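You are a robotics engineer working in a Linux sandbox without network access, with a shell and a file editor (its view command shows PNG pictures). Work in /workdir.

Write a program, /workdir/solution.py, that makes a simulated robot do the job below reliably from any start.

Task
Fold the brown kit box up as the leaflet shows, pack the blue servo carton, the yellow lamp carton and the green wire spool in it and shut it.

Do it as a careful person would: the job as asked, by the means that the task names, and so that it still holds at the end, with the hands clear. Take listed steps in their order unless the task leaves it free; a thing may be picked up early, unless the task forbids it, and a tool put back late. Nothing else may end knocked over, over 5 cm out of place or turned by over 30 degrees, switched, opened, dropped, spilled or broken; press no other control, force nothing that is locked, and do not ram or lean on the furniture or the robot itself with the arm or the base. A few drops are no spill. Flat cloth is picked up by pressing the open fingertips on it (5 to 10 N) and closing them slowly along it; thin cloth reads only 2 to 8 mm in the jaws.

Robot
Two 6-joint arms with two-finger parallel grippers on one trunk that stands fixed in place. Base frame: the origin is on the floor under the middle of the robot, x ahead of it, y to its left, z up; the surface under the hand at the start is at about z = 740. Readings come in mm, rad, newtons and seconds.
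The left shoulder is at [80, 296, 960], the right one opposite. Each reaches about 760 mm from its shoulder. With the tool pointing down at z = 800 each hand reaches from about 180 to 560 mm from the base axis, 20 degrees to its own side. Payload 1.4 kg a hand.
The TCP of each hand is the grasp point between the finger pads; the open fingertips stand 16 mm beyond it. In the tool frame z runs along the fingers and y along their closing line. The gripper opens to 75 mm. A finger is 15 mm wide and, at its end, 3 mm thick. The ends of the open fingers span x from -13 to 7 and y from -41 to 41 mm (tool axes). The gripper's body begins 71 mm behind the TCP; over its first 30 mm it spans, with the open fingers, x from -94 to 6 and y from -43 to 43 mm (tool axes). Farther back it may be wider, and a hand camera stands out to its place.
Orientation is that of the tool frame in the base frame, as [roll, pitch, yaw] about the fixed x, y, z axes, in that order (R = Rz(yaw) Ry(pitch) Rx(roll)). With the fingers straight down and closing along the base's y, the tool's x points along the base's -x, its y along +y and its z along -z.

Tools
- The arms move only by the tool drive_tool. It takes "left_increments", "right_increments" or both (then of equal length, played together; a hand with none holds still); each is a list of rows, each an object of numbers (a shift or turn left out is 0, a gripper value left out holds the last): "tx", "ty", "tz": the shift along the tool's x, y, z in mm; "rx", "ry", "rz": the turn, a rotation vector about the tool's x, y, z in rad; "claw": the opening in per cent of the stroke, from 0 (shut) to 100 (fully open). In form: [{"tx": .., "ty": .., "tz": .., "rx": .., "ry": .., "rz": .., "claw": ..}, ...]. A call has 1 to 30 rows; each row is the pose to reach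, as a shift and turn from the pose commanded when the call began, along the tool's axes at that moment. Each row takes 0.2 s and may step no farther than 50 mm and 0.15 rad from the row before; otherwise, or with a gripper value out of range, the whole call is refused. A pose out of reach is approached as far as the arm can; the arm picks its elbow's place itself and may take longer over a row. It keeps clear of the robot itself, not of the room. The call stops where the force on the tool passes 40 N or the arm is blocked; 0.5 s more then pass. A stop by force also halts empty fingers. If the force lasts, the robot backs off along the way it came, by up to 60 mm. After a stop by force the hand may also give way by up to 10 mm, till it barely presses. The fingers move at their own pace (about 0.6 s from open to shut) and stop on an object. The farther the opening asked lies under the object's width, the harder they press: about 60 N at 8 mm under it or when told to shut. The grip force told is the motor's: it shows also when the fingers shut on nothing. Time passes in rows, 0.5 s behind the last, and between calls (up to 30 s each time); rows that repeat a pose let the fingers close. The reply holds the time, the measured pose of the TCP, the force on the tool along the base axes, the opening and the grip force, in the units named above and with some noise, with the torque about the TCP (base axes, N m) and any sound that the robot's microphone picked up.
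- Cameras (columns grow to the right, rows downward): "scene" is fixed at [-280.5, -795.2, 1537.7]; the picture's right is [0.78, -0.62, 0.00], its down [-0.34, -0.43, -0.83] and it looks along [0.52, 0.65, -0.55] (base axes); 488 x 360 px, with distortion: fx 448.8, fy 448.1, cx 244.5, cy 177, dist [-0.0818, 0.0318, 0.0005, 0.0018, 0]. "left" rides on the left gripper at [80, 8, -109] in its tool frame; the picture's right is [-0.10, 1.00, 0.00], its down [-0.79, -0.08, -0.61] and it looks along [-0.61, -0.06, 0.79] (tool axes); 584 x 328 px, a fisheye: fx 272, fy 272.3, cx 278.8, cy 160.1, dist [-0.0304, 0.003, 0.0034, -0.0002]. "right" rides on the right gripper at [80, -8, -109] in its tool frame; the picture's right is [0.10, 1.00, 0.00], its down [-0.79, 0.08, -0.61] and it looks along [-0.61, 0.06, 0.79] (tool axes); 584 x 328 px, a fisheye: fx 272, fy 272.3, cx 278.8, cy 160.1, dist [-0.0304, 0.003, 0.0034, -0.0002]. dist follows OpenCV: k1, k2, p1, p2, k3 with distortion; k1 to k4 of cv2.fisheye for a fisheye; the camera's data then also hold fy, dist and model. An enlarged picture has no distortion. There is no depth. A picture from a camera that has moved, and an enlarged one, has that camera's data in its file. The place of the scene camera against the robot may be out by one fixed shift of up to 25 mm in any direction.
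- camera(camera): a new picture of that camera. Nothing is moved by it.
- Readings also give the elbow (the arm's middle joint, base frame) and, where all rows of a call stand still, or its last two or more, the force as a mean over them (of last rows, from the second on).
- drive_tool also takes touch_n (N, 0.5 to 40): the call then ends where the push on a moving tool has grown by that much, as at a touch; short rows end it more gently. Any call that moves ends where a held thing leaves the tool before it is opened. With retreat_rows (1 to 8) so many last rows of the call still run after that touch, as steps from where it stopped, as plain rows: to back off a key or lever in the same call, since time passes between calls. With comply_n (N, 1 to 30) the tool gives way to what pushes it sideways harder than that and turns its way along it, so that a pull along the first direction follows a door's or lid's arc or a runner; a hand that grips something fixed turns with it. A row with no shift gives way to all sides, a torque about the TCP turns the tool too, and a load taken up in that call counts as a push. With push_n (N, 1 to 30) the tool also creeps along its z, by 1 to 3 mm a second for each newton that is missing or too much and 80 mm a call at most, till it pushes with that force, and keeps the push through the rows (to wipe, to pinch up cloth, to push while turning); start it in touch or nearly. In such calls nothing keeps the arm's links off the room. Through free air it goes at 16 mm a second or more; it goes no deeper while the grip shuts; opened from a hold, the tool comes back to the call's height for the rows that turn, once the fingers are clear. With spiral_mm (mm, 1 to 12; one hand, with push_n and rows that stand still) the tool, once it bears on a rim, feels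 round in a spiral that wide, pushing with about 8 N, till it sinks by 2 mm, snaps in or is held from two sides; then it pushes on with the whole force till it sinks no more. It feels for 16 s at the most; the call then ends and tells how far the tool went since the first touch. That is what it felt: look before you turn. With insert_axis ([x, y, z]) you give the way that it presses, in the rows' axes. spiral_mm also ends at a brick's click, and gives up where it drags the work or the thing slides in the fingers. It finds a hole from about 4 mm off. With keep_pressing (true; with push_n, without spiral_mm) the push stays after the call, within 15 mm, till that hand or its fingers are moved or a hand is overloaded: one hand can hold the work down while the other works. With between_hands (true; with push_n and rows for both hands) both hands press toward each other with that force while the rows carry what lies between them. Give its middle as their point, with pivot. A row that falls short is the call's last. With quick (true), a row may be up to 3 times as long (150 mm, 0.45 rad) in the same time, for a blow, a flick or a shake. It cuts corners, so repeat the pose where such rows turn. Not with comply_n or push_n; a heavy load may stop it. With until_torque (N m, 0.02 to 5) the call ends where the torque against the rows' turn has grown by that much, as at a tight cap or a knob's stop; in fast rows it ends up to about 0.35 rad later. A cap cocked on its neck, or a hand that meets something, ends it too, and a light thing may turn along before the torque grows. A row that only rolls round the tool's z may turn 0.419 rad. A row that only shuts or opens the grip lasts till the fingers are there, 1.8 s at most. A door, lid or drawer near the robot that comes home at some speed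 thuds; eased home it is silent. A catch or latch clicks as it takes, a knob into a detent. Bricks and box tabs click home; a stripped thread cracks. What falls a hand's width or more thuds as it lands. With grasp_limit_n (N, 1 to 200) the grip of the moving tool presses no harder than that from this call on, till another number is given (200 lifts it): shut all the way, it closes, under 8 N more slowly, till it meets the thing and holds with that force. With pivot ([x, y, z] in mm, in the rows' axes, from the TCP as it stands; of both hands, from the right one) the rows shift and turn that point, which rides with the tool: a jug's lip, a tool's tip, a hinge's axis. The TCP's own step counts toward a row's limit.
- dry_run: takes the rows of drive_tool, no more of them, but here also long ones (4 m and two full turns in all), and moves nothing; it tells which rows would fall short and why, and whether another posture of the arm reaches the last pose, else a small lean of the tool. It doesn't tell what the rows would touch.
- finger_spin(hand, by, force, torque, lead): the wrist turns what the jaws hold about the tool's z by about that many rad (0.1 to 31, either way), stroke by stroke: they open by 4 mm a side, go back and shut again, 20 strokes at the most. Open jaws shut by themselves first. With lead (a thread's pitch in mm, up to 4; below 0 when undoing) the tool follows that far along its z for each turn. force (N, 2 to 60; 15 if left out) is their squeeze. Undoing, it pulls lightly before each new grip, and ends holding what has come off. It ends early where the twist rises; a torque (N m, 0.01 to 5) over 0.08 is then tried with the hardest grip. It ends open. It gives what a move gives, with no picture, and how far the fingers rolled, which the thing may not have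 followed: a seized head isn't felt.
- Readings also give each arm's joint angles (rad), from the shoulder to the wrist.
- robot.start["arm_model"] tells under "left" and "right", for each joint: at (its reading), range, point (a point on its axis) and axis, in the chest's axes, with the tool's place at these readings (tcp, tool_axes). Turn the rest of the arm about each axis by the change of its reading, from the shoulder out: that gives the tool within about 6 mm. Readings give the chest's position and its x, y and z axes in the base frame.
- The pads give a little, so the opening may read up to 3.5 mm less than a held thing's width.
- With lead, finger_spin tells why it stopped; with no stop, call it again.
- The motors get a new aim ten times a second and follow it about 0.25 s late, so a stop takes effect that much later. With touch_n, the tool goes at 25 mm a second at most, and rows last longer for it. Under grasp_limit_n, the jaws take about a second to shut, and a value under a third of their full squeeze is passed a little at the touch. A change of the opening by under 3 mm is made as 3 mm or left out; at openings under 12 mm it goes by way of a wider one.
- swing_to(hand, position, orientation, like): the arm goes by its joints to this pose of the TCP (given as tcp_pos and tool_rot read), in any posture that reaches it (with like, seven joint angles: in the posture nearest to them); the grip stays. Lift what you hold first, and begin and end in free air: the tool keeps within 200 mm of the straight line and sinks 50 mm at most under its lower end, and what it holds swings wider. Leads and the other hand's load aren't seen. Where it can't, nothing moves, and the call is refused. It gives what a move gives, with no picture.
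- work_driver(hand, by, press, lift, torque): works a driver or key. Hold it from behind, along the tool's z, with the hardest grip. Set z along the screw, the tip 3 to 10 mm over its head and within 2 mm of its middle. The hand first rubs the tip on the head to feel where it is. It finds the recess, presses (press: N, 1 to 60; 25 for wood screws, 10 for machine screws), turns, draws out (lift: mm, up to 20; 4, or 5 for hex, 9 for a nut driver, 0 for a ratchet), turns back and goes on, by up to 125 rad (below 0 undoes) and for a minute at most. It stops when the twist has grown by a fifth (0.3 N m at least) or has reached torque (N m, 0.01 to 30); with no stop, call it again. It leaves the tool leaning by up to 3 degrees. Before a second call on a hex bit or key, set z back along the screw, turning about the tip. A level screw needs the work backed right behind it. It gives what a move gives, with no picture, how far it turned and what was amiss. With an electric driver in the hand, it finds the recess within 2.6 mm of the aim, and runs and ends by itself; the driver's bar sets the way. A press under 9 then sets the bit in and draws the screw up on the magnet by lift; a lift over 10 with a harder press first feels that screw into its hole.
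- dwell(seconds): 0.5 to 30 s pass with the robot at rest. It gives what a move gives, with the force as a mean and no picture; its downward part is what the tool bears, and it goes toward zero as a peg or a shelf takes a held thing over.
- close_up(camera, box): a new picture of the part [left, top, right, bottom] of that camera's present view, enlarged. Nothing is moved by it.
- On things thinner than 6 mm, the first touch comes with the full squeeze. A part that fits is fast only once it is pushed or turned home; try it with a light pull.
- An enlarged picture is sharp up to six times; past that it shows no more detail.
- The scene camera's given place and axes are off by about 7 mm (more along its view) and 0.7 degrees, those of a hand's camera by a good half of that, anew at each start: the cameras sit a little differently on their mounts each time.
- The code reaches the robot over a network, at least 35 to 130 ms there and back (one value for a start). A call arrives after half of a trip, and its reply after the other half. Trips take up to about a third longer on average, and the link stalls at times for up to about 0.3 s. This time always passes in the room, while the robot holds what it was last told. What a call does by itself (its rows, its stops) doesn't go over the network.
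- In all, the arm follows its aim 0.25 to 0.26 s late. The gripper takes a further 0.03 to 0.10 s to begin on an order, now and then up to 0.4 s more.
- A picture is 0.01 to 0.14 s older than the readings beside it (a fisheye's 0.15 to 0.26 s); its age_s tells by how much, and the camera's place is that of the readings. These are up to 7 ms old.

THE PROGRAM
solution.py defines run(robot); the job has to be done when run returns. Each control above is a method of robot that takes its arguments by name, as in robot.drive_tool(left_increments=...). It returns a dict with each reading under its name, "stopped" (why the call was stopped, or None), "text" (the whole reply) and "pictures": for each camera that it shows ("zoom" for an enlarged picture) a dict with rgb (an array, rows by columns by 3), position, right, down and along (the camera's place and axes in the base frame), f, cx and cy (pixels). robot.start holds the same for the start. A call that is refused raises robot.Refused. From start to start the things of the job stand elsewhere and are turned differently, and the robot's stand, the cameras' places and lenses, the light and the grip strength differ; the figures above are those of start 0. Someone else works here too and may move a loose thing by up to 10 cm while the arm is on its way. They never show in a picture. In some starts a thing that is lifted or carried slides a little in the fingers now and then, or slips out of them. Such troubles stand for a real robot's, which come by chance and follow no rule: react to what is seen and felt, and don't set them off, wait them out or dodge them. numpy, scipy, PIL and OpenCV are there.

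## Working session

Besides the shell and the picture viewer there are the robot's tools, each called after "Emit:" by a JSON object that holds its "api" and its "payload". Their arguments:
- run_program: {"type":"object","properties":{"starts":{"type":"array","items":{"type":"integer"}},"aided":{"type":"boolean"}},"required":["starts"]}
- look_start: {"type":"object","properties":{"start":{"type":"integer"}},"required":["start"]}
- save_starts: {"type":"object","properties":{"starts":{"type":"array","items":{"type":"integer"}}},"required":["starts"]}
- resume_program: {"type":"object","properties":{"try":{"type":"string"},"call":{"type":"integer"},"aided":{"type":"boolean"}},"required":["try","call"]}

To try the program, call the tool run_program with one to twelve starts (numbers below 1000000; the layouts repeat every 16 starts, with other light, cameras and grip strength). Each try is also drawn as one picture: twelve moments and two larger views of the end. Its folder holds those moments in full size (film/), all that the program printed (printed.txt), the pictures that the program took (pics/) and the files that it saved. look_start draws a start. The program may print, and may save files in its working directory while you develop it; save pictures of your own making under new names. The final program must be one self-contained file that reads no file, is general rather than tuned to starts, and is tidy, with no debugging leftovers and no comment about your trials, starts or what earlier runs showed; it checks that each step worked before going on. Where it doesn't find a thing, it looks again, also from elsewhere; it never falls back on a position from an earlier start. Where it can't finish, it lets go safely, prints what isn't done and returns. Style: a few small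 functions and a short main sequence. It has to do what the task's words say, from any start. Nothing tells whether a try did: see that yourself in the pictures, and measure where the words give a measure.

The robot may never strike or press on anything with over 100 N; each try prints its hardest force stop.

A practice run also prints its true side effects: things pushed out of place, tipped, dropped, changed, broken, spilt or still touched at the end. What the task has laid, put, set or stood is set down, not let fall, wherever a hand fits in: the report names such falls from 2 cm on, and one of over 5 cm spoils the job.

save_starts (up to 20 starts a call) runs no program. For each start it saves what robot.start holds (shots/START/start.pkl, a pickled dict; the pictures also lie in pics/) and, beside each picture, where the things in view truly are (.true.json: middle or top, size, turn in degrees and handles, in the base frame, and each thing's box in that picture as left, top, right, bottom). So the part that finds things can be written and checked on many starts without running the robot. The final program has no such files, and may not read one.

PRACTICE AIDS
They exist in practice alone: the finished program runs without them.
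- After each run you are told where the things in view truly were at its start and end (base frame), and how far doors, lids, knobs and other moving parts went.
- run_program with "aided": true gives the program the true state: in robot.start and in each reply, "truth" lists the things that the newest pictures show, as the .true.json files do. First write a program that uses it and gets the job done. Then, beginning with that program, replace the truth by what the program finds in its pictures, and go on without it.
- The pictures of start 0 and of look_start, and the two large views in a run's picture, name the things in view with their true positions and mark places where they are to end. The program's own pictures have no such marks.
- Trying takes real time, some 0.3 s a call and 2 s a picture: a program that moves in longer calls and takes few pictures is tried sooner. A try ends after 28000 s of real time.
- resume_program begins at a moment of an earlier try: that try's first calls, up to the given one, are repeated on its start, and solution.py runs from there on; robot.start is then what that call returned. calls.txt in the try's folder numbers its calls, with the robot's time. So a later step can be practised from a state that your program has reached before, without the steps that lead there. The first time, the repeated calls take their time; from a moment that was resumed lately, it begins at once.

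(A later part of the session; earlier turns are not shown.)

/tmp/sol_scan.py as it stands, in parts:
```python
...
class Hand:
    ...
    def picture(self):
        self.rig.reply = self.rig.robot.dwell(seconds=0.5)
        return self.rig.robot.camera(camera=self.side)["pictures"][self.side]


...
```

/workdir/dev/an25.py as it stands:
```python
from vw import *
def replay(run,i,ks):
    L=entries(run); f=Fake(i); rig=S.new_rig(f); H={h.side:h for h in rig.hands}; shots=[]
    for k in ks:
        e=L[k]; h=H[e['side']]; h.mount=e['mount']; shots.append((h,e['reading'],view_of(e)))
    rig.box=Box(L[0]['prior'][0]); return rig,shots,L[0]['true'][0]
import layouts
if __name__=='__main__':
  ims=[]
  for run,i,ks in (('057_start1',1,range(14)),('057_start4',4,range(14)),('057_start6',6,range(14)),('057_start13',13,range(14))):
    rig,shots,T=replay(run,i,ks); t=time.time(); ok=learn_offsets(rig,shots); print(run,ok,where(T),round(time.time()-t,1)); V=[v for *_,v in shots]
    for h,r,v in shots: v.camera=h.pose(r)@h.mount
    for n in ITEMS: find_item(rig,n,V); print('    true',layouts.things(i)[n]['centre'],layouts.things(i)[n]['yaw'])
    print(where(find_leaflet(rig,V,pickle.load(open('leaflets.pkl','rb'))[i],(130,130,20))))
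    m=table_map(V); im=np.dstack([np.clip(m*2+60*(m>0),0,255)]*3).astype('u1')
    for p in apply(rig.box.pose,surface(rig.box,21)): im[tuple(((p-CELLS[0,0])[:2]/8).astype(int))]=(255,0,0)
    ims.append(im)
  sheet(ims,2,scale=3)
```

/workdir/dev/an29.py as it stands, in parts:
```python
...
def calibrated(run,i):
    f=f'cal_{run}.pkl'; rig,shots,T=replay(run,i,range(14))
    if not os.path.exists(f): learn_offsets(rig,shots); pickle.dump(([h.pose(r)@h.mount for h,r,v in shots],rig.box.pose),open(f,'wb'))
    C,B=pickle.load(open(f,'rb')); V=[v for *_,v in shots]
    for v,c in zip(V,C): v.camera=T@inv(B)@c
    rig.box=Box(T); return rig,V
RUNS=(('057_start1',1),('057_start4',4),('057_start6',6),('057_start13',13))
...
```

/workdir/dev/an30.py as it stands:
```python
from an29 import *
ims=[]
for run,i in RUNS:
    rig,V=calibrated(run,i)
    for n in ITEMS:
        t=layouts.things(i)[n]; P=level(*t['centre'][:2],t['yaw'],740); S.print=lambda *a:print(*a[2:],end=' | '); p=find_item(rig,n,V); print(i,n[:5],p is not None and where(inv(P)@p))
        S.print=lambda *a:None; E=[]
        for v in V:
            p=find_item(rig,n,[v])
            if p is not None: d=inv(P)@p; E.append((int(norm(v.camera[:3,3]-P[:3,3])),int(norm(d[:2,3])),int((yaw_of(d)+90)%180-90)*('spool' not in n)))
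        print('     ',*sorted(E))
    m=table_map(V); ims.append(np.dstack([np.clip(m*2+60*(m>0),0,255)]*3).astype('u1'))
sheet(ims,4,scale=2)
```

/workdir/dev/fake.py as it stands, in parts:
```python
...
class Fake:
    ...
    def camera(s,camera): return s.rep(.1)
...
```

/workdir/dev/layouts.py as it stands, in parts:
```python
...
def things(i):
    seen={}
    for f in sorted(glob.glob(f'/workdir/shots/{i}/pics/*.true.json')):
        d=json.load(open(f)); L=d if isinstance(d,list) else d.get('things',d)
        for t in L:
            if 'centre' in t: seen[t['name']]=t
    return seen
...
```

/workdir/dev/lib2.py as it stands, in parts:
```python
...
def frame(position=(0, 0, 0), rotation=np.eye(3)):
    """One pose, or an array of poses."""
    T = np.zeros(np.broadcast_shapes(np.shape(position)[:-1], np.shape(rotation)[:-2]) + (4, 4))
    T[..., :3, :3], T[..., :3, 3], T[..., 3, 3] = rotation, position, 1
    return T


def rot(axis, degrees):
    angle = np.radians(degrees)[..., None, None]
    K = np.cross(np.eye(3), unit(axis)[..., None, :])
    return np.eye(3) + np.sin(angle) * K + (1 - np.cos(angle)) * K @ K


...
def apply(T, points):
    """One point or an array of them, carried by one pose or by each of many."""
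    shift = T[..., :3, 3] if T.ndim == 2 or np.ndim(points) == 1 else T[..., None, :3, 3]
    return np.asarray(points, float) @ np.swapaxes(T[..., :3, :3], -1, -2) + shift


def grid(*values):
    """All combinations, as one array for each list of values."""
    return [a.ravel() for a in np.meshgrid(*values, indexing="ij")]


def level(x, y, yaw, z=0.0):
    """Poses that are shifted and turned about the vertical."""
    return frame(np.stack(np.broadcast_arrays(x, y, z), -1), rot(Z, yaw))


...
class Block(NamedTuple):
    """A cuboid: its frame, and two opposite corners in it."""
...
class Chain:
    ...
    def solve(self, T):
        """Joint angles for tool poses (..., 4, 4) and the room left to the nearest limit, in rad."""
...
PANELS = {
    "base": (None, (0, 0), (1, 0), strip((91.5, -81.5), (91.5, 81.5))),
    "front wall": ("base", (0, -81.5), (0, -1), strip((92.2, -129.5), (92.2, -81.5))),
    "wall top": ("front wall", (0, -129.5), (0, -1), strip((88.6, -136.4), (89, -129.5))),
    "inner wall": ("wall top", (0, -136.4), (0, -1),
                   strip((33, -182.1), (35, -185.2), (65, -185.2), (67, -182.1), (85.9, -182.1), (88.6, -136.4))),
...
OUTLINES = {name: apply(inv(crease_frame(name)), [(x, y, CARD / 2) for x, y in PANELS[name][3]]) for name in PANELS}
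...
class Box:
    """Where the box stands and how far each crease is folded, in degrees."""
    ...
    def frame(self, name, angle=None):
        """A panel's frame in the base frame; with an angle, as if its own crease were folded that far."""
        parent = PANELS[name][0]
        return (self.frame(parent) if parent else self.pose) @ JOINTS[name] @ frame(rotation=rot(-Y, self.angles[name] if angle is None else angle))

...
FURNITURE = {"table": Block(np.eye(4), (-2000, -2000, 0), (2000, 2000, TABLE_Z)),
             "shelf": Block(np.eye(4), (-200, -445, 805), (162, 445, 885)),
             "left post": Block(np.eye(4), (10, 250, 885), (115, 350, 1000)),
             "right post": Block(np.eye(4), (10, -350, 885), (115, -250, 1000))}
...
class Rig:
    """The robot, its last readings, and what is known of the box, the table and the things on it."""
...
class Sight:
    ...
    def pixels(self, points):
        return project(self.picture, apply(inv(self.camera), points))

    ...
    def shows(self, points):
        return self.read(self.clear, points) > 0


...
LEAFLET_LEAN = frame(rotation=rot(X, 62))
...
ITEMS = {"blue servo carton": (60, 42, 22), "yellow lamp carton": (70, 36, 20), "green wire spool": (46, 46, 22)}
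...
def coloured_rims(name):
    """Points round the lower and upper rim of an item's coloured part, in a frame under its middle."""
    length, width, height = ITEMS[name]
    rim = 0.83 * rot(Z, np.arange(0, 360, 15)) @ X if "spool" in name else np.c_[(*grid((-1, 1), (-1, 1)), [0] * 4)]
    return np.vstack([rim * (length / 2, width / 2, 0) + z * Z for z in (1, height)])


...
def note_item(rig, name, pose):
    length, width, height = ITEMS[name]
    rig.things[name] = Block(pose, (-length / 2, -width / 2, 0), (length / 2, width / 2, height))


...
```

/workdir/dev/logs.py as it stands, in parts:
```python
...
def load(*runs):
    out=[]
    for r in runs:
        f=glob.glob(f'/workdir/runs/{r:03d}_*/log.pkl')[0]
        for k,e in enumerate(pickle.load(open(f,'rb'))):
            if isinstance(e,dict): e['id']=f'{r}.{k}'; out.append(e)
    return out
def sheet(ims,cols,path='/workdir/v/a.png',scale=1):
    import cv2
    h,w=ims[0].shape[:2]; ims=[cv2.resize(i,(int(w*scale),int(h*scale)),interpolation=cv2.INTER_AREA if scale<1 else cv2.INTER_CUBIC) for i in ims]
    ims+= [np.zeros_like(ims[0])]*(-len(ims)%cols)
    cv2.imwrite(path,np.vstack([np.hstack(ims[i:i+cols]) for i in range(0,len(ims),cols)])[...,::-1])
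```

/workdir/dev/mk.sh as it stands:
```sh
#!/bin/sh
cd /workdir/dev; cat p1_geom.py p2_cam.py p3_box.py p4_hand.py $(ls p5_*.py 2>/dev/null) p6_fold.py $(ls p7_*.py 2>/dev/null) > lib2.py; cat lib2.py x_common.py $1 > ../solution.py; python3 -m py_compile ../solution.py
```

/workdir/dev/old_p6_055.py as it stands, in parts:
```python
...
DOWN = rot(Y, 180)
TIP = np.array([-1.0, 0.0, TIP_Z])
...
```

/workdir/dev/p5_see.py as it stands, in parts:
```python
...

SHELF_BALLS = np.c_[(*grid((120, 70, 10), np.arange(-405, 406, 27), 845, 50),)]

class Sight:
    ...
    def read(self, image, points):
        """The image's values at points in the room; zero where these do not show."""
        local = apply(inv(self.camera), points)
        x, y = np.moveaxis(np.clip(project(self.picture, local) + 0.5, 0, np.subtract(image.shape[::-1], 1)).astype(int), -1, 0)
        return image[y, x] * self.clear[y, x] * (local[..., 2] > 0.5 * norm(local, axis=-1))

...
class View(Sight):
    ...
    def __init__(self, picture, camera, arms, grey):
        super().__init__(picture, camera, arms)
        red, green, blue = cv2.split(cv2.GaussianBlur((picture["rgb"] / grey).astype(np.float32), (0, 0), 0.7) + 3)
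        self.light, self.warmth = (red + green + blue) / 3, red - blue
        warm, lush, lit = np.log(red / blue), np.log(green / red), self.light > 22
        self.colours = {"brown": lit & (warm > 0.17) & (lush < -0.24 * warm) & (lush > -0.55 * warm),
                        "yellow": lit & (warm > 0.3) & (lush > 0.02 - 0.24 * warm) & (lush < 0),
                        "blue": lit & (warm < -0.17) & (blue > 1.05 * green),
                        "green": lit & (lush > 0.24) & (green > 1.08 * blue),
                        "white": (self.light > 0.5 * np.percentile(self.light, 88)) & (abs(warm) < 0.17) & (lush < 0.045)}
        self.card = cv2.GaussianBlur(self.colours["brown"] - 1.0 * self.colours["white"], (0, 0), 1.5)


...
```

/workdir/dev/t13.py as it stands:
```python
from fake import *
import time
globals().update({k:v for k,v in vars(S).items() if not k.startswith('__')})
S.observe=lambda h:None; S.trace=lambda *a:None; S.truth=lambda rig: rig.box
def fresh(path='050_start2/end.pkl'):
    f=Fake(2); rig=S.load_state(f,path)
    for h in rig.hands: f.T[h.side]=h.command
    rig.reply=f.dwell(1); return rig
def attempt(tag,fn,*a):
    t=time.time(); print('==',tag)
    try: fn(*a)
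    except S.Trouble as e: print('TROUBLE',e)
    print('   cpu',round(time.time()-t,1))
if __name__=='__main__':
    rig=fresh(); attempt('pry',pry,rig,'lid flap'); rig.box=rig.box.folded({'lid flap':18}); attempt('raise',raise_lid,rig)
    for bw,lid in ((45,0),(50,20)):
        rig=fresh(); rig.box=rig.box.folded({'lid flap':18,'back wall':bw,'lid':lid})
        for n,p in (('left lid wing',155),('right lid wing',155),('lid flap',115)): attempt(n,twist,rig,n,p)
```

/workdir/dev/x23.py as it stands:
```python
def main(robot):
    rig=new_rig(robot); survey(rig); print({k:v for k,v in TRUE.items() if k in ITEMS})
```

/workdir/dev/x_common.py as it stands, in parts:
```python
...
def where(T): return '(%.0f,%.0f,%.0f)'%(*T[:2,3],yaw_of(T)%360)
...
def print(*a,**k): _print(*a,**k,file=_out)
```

```bash
cd /workdir; cat dev/layouts.py; cat dev/t23.py; ls runs | tail -20
```

```text
import json,glob,numpy as np
def things(i):
    seen={}
    for f in sorted(glob.glob(f'/workdir/shots/{i}/pics/*.true.json')):
        d=json.load(open(f)); L=d if isinstance(d,list) else d.get('things',d)
        for t in L:
            if 'centre' in t: seen[t['name']]=t
    return seen
if __name__=='__main__':
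  for i in range(16):
    s=things(i); b=s['brown kit box']; a=np.radians(b['yaw']); R=np.array([[np.cos(a),-np.sin(a)],[np.sin(a),np.cos(a)]])
    loc=lambda p: tuple(int(v) for v in (np.array(p[:2])-b['centre'][:2])@R)
    print(i,b['centre'][:2],b['yaw'],'L',loc((60,300)),'R',loc((60,-300)),{k[:5]:loc(t['centre'])+((round((t['yaw']-b['yaw'])%360),) if 'leaf' in k else ()) for k,t in s.items() if not k.startswith('brown kit box')})
from t13 import *
import io,contextlib
rig=fresh('053_start2/rwing.pkl'); T=S.team
class Got(Exception): pass
def grab(rig,work,hold): raise Got(work,hold)
S.take_places=grab
def job(f,*a):
    try: f(rig,*a)
    except Got as g: return g.args
J=[(job(twist,'lid flap',p),dict(rig.box.angles)) for p in (105,156)]
def m(j,x,y,yaw):
    with contextlib.redirect_stdout(io.StringIO()):
        try: return '%d'%np.clip(5*(T(rig,Box(frame((x,y,740),rot(Z,yaw)),j[1]),*j[0])[0]+1),0,9)
        except S.Trouble: return '.'
for x in map(int,sys.argv[1:]):
  for y in (-100,0,100):
    print('%4d %4d'%(x,y),' '.join('%3d:'%yaw+''.join(m(j,x,y,yaw) for j in J) for yaw in (90,110,130,150,170,190,210,230,250,270)),flush=True)
052_start2
053_start2
054_start2
055_start2
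056_start0
056_start1
056_start10
056_start13
056_start14
056_start15
056_start3
056_start4
056_start5
056_start6
056_start7
056_start9
057_start1
057_start13
057_start4
057_start6
```

View /workdir/start0/pics/000_scene.png

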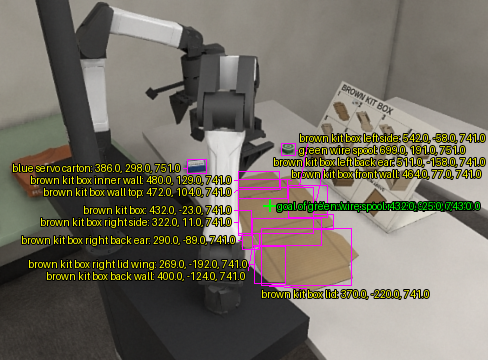

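```bash
cd /workdir/dev; ./mk.sh x23.py; cat > top.py <<'EOF'
from fake import *
import layouts,cv2
globals().update({k:v for k,v in S.__dict__.items() if not k.startswith('__') and k!='print'})
LEAF=pickle.load(open('leaflets.pkl','rb'))
K=.36
def px(p): p=np.asarray(p); return np.stack([(560-p[...,1])*K,(900-p[...,0])*K],-1).round().astype(int)
def canvas(tag):
    im=np.full((int(800*K),int(1120*K),3),255,'u1')
    for v in range(100,900,100): cv2.line(im,tuple(px((v,600)).tolist()),tuple(px((v,-600)).tolist()),(230,230,230))
    for v in range(-500,600,100): cv2.line(im,tuple(px((0,v)).tolist()),tuple(px((900,v)).tolist()),(230,230,230) if v else (180,180,180))
    cv2.rectangle(im,tuple(px((162,445)).tolist()),tuple(px((0,-445)).tolist()),(90,90,90),-1); cv2.rectangle(im,(0,0),(im.shape[1]-1,im.shape[0]-1),(0,0,0))
    cv2.putText(im,str(tag),(5,20),0,.6,(0,0,0),1); return im
def dbox(im,b,c=(30,90,160)):
    for n in PANELS: cv2.polylines(im,[px(apply(b.frame(n),OUTLINES[n]))],True,c)
def dblock(im,b,c):
    P=apply(b.pose,np.c_[(*grid(*zip(b.low,b.high)),)]); cv2.polylines(im,[cv2.convexHull(px(P))],True,c,2)
COL={'b':(255,0,0),'y':(0,200,230),'g':(0,160,0),'l':(120,120,120)}
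def world(i):
    s=layouts.things(i); b=s['brown kit box']; rig=Rig(Fake(i)); rig.box=Box(level(*b['centre'][:2],b['yaw'],740))
    for n in ITEMS:
        if n in s: note_item(rig,n,level(*s[n]['centre'][:2],s[n]['yaw'],740))
    rig.things['leaflet']=Block(LEAF[i]@LEAFLET_LEAN,(-213,0,-100),(213,300,3)); return rig
def drig(rig,tag):
    im=canvas(tag); dbox(im,rig.box)
    for n,b in rig.things.items():
        if n not in FURNITURE: dblock(im,b,COL[n[0]])
    return im
if __name__=='__main__':
    ims=[drig(world(i),i) for i in range(16)]
    cv2.imwrite('/workdir/v/a.png',np.vstack([np.hstack(ims[k:k+4]) for k in range(0,16,4)]))
EOF
OMP_NUM_THREADS=1 python top.py; python -c "
import layouts
for i in range(16): print(i,{k[:5]:(t['centre'][:2],t['yaw']) for k,t in layouts.things(i).items() if not k.startswith('brown')})"
```

```text
0 {'blue ': ([386.0, 298.0], 152.0), 'yello': ([528.0, 266.0], -165.0), 'green': ([699.0, 191.0], -28.0)}
1 {'blue ': ([516.0, 226.0], -73.0), 'yello': ([592.0, 302.0], 87.0), 'green': ([703.0, 174.0], 74.0), 'folde': ([38.0, 580.0], -1.0)}
2 {'blue ': ([397.0, 198.0], -97.0), 'yello': ([583.0, 174.0], 151.0), 'green': ([484.0, 276.0], 77.0)}
3 {'blue ': ([562.0, 172.0], -151.0), 'yello': ([562.0, 286.0], 54.0), 'green': ([420.0, 173.0], -69.0)}
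4 {'blue ': ([555.0, 88.0], 178.0), 'yello': ([606.0, -60.0], -84.0), 'green': ([462.0, 25.0], 73.0), 'box l': ([492.0, -411.0], -143.0)}
5 {'blue ': ([328.0, 202.0], 138.0), 'yello': ([437.0, 217.0], 152.0), 'green': ([551.0, 123.0], -78.0)}
6 {'blue ': ([562.0, 170.0], 124.0), 'yello': ([436.0, 298.0], -97.0), 'green': ([446.0, 217.0], -89.0)}
7 {'blue ': ([525.0, 281.0], -162.0), 'yello': ([551.0, 189.0], -81.0), 'green': ([699.0, 155.0], -24.0)}
8 {'blue ': ([587.0, 241.0], -69.0), 'yello': ([341.0, 196.0], 100.0), 'green': ([387.0, 321.0], 171.0)}
9 {'blue ': ([461.0, 300.0], 50.0), 'yello': ([625.0, 320.0], 55.0), 'green': ([596.0, 184.0], -4.0), 'folde': ([38.0, 580.0], -1.0)}
10 {'blue ': ([511.0, 313.0], -129.0), 'yello': ([604.0, 153.0], 167.0), 'green': ([429.0, 167.0], 92.0)}
11 {'blue ': ([437.0, 182.0], 101.0), 'yello': ([548.0, 289.0], 94.0), 'green': ([694.0, 224.0], 87.0)}
12 {'blue ': ([625.0, 207.0], -106.0), 'yello': ([576.0, 294.0], -143.0), 'green': ([429.0, 101.0], -101.0)}
13 {'blue ': ([517.0, -147.0], -57.0), 'yello': ([533.0, 35.0], 95.0), 'green': ([473.0, -219.0], -54.0), 'box l': ([350.0, -481.0], -144.0)}
14 {'blue ': ([598.0, 291.0], 156.0), 'yello': ([733.0, 261.0], 98.0), 'green': ([669.0, 389.0], 15.0)}
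15 {'blue ': ([695.0, 236.0], 115.0), 'yello': ([394.0, 254.0], -171.0), 'green': ([523.0, 308.0], -109.0)}
```

View /workdir/v/a.png

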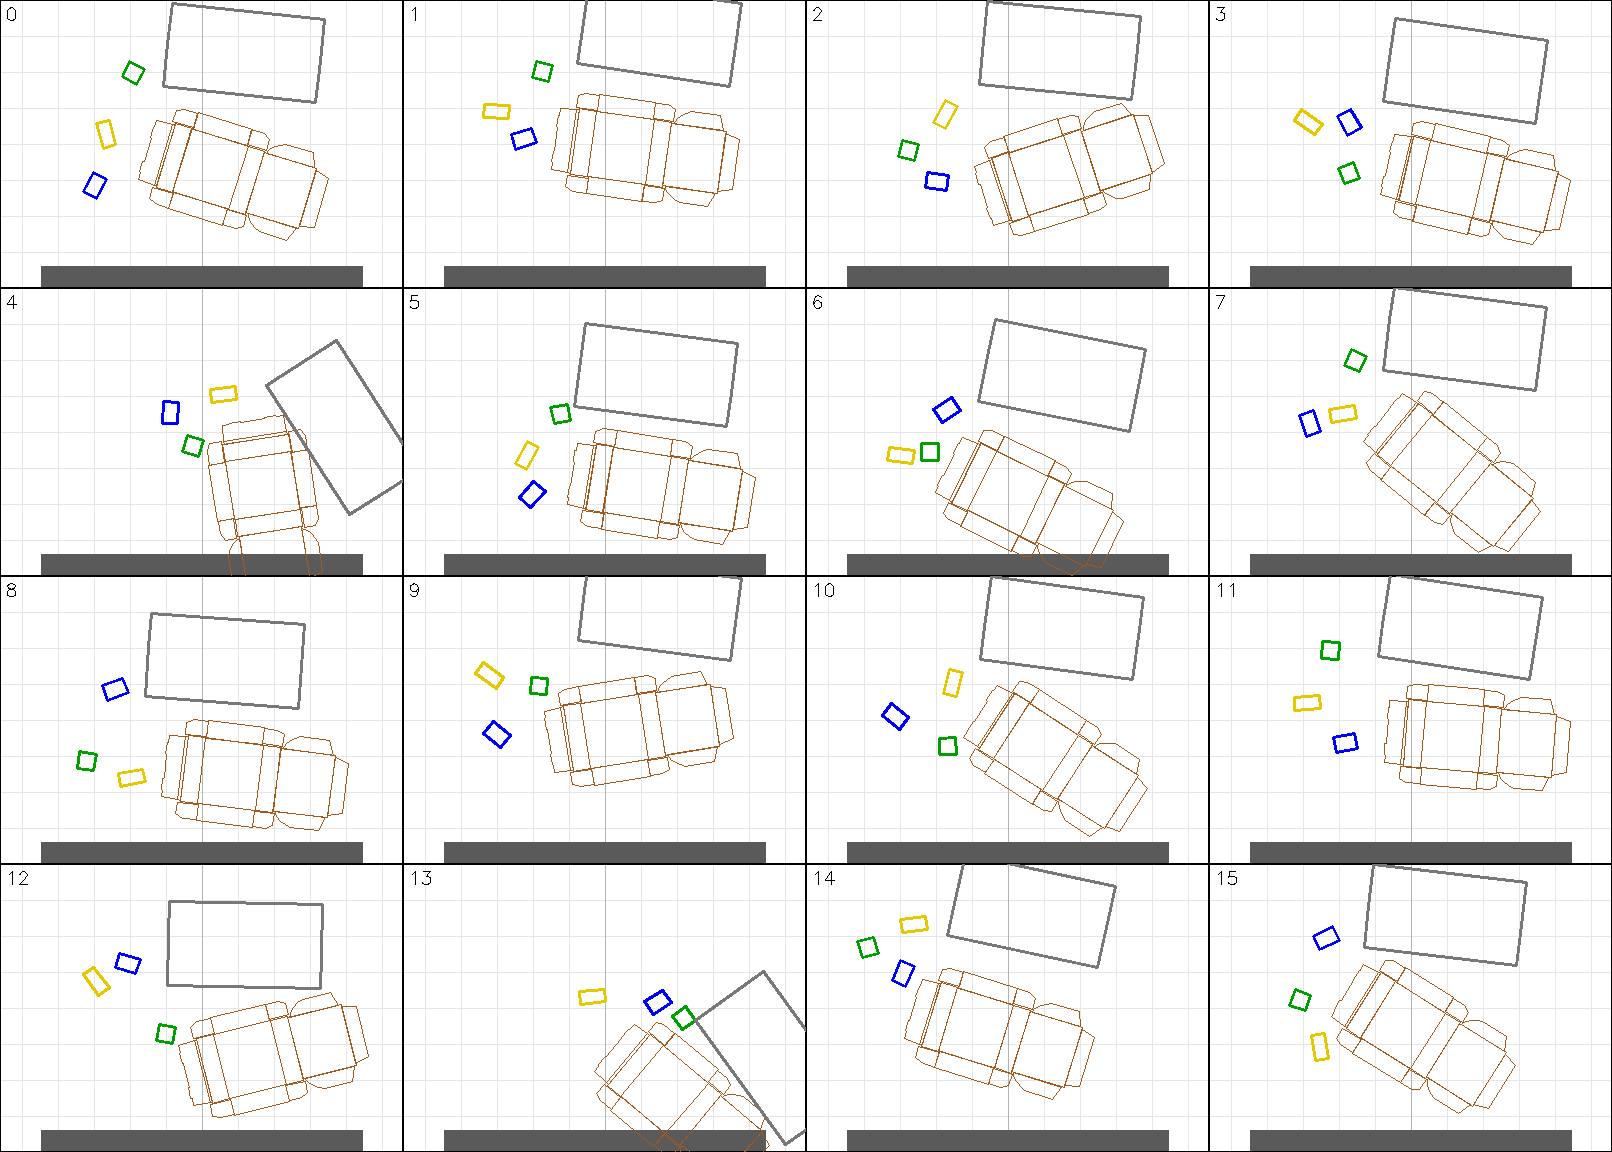

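```bash
cd /workdir/dev; grep -n "def fold_up" -A22 old_p6_055.py; grep -n "def twist" -B1 -A22 old_p6_0*.py | head -50; cat > t24.py <<'EOF'
from top import *
for i in range(16):
    rig=world(i); out=[]
    for n in ITEMS:
        P=rig.things[n].pose
        yaw,tilt,lean,side=grid(np.arange(0,180,10) if 'spool' in n else np.arange(-30,31,10),np.arange(-60,61,10),np.arange(-25,26,5),(0,180))
        T=P@frame((0,0,7),rot(Z,yaw)@rot(X,lean)@rot(Y,tilt)@rot(Z,side)@DOWN)@frame(-TIP)
        cost=abs(tilt)/60+abs(lean)/15+abs(yaw)/25*('spool' not in n)
        best=(9,)
        for h in rig.hands:
            q,room=h.chain.solve(T); q2,room2=h.chain.solve(frame(60*Z)@T); ok=(np.minimum(room,room2)>.05)
            if ok.any(): k=np.argmin(np.where(ok,cost,9)); best=min(best,(round(cost[k],1),h.side[0],int(yaw[k]),int(tilt[k]),int(lean[k])))
        out.append(f'{n[0]} r{norm(P[:2,3]-(60,300)):.0f} {best[1:]}')
    print(i,*out)
c=rig.hands[0].chain; print(c.upper,c.lower,c.link,c.wrist,c.shoulder)
EOF
OMP_NUM_THREADS=1 python t24.py
```

```text
286:def fold_up(rig, name, least):
287-    """Fold a side or an ear so far that it springs back to square."""
288-    for _ in range(10):
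289-        if rig.box.angles[name] >= least:
290-            return
291-        if "ear" in name or rig.box.angles[name] > 35:
292-            push(rig, name, 160 if "ear" in name else 147)
293-        else:
294-            pry(rig, name)
295-    raise Trouble(f"the {name} does not stay folded")
0 b r326 ('l', 0, 0, 0) y r469 ('l', 0, 0, 0) g r648 ('l', 10, -40, 0)
1 b r462 ('l', 0, 0, 0) y r532 ('l', 0, 0, -5) g r655 ('l', 60, 50, 0)
2 b r352 ('l', 0, 0, 0) y r538 ('l', 0, 20, 0) g r425 ('l', 0, 0, 0)
3 b r518 ('l', 0, 10, 0) y r502 ('l', 0, -10, 0) g r382 ('l', 0, 0, 0)
4 b r538 ('l', 0, 20, 0) y r654 ('r', 0, 10, 15) g r487 ('l', 0, 0, 0)
5 b r285 ('l', 0, 0, 0) y r386 ('l', 0, 0, 0) g r522 ('l', 120, 0, 0)
6 b r519 ('l', 0, 10, 0) y r376 ('l', 0, 0, 0) g r395 ('l', 0, 0, 0)
7 b r465 ('l', 0, 0, 0) y r503 ('l', 0, 0, 0) g r655 ('l', 0, -50, 0)
8 b r530 ('l', 0, 0, 0) y r300 ('l', 0, 0, 0) g r328 ('l', 0, 0, 0)
9 b r401 ('l', 0, 0, 0) y r565 ('l', 0, -30, 0) g r548 ('l', 50, -10, 0)
10 b r451 ('l', 0, 0, 0) y r564 ('l', 0, 20, 0) g r392 ('l', 0, 0, 0)
11 b r395 ('l', 0, 0, 0) y r488 ('l', 0, 0, 0) g r639 ('l', 60, 40, 0)
12 b r573 ('l', 0, 0, 15) y r516 ('l', 0, 10, 0) g r419 ('l', 0, 0, 0)
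13 b r639 ('r', 0, 0, 0) y r542 ('l', 0, 20, 0) g r663 ('r', 0, 0, 0)
14 b r538 ('l', 0, 20, 0) y r674 ('l', 30, 60, -10) g r615 ('l', 0, -40, 0)
15 b r638 ('l', 10, 60, 0) y r337 ('l', 0, 0, 0) g r463 ('l', 0, 0, 0)
264.03929634733237 252.28882758843443 73.96893225276335 [ -44.1   -0.1 -166.3] [ 20.  959.9]
```

```bash
cd /workdir/dev; cat > an31.py <<'EOF'
from an29 import *
ims=[]; n='yellow lamp carton'
for run,i in RUNS:
    rig,V=calibrated(run,i); t=layouts.things(i)[n]; P=level(*t['centre'][:2],t['yaw'],740); pts=apply(P,coloured_rims(n))
    W=sorted([v for v in V if v.shows(pts).all()],key=lambda v:norm(v.camera[:3,3]-P[:3,3]))
    for v in (W[0],W[1]):
        c=v.pixels(pts).mean(0); r=np.ptp(v.pixels(pts),axis=0).max()*.7; k=130/r; M=np.array([[k,0,130-k*c[0]],[0,k,130-k*c[1]]])
        im=cv2.warpAffine(v.picture['rgb'],M,(260,260),flags=cv2.INTER_NEAREST); m=cv2.warpAffine(v.colours['yellow'].astype('u1'),M,(260,260),flags=cv2.INTER_NEAREST)
        cv2.drawContours(im,cv2.findContours(m,cv2.RETR_LIST,cv2.CHAIN_APPROX_NONE)[0],-1,(255,0,255),1)
        for u in (v.pixels(pts)-c)*k+130: cv2.circle(im,tuple(int(a) for a in u),2,(255,0,0),-1)
        ims.append(im)
        rgb=cv2.GaussianBlur((v.picture['rgb']/v.grey).astype('f4'),(0,0),.7)+3
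        q=apply(P,[(x,0,20) for x in (0,26,30,33)]+[(0,y,20) for y in (12,16)]+[(0,s*18,10) for s in (1,-1)]); u=v.pixels(q).round().astype(int); r_,g,b=rgb[u[:,1],u[:,0]].T
        np.set_printoptions(precision=2); print(i,np.log(r_/b),np.log(g/r_))
sheet(ims,4)
EOF
OMP_NUM_THREADS=1 python an31.py
```

```text
Traceback (most recent call last):
  File "/workdir/dev/an31.py", line 12, in <module>
    rgb=cv2.GaussianBlur((v.picture['rgb']/v.grey).astype('f4'),(0,0),.7)+3
                                           ^^^^^^
AttributeError: 'View' object has no attribute 'grey'
```

View /workdir/v/a.png

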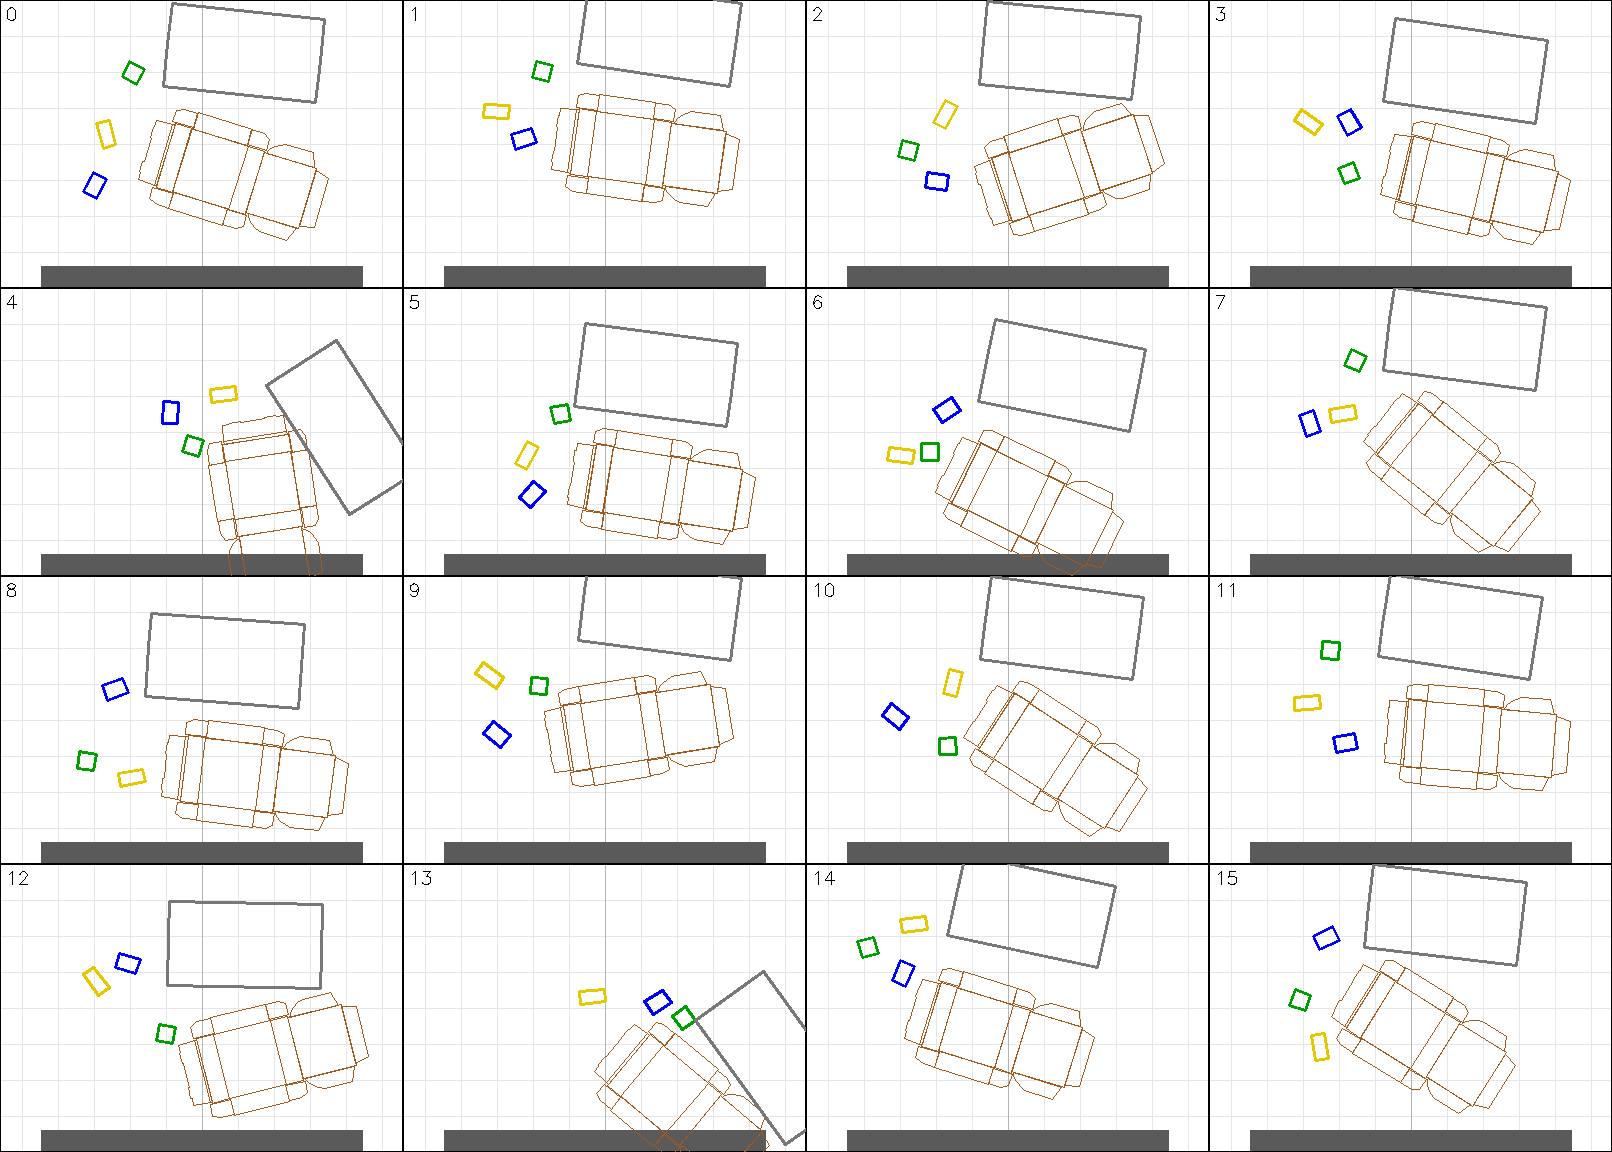

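```bash
cd /workdir/dev; sed -i "s/v.picture\['rgb'\]\/v.grey/v.picture['rgb']\/rig.hands[int(V.index(v)>6)].grey/" an31.py; OMP_NUM_THREADS=1 python an31.py
```

```text
1 [0.   0.06 0.16 0.16 0.1  0.39 1.59 0.04] [ 0.01 -0.03 -0.05 -0.06 -0.03 -0.09 -0.25 -0.01]
1 [ 0.    0.04  0.1   0.11  0.21  0.36  1.83 -0.  ] [ 0.01 -0.02 -0.04 -0.04 -0.06 -0.09 -0.25  0.01]
4 [-0.02  0.01  0.88  1.46  0.03  0.4   0.03  1.35] [ 0.02  0.01 -0.16 -0.23  0.01 -0.08 -0.01 -0.24]
4 [ 0.03  0.06  0.19  0.29  0.18  0.13 -0.03  1.53] [-0.   -0.02 -0.05 -0.08 -0.06 -0.04  0.02 -0.25]
6 [-0.02  0.38  1.07  1.41  0.15  0.84  0.66  0.74] [ 0.01 -0.09 -0.19 -0.23 -0.05 -0.14 -0.14 -0.14]
6 [0.03 0.03 0.11 0.57 0.41 0.15 0.29 1.99] [ 0.01  0.01 -0.03 -0.11 -0.09 -0.04 -0.07 -0.25]
13 [-0.01  0.    0.16  0.77  0.04  0.27  1.51  0.05] [ 0.01  0.01 -0.04 -0.15  0.01 -0.06 -0.23 -0.  ]
13 [0.02 0.01 0.05 0.17 0.42 1.3  0.63 0.23] [ 0.    0.01 -0.02 -0.06 -0.12 -0.22 -0.17 -0.05]
```

View /workdir/v/a.png

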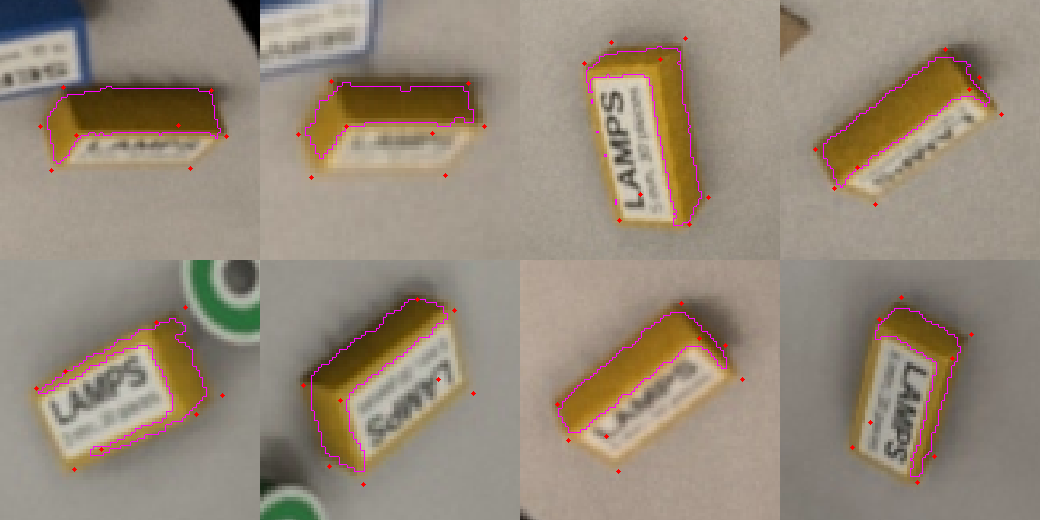

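```bash
cd /workdir/dev; python - <<'EOF'
s=open('p5_see.py').read()
s=s.replace('''        self.colours = {"brown": lit & (warm > 0.17) & (lush < -0.24 * warm) & (lush > -0.55 * warm),
                        "yellow": lit & (warm > 0.3) & (lush > 0.02 - 0.24 * warm) & (lush < 0),''','''        yellowish = lit & (warm > 0.13) & (abs(red - green - 0.2 * self.warmth) < 0.15 * self.warmth + 1)
        self.colours = {"brown": lit & (warm > 0.17) & (lush < -0.24 * warm) & (lush > -0.55 * warm),
                        "yellow": parts_with(yellowish, (warm > 0.9) & (lush > -0.2 * warm)),''')
s=s.replace('''SHELF_BALLS = ''','''def parts_with(mask, seeds):
    """The connected parts of a mask that hold a seed."""
    _, labels = cv2.connectedComponents(mask.astype(np.uint8))
    return np.isin(labels, labels[seeds & mask])


SHELF_BALLS = ''')
open('p5_see.py','w').write(s)
EOF
./mk.sh x23.py; OMP_NUM_THREADS=1 python an30.py 2>&1 | grep -A1 yello; cp /workdir/v/a.png /workdir/v/b.png; OMP_NUM_THREADS=1 python an31.py >/dev/null
```

```text
6 (590,302,89) 1.1 | 1 yello (-0,2,2)
      (327, 3, 0) (399, 1, 2) (515, 3, 0) (557, 6, 1) (652, 9, 0) (667, 7, 2)
--
5 (607,-59,277) 1.4 | 4 yello (-1,1,1)
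      (305, 3, 0) (374, 3, 0) (438, 1, 0) (475, 2, 1) (517, 3, -5)
--
3 (434,300,83) 1.7 | 6 yello (-2,-2,180)
      (375, 3, -2) (388, 4, 0) (571, 1, 0)
--
4 (531,34,275) 1.9 | 13 yello (-1,2,180)
      (237, 2, 0) (368, 3, -1) (391, 2, 2) (401, 1, 0)
```

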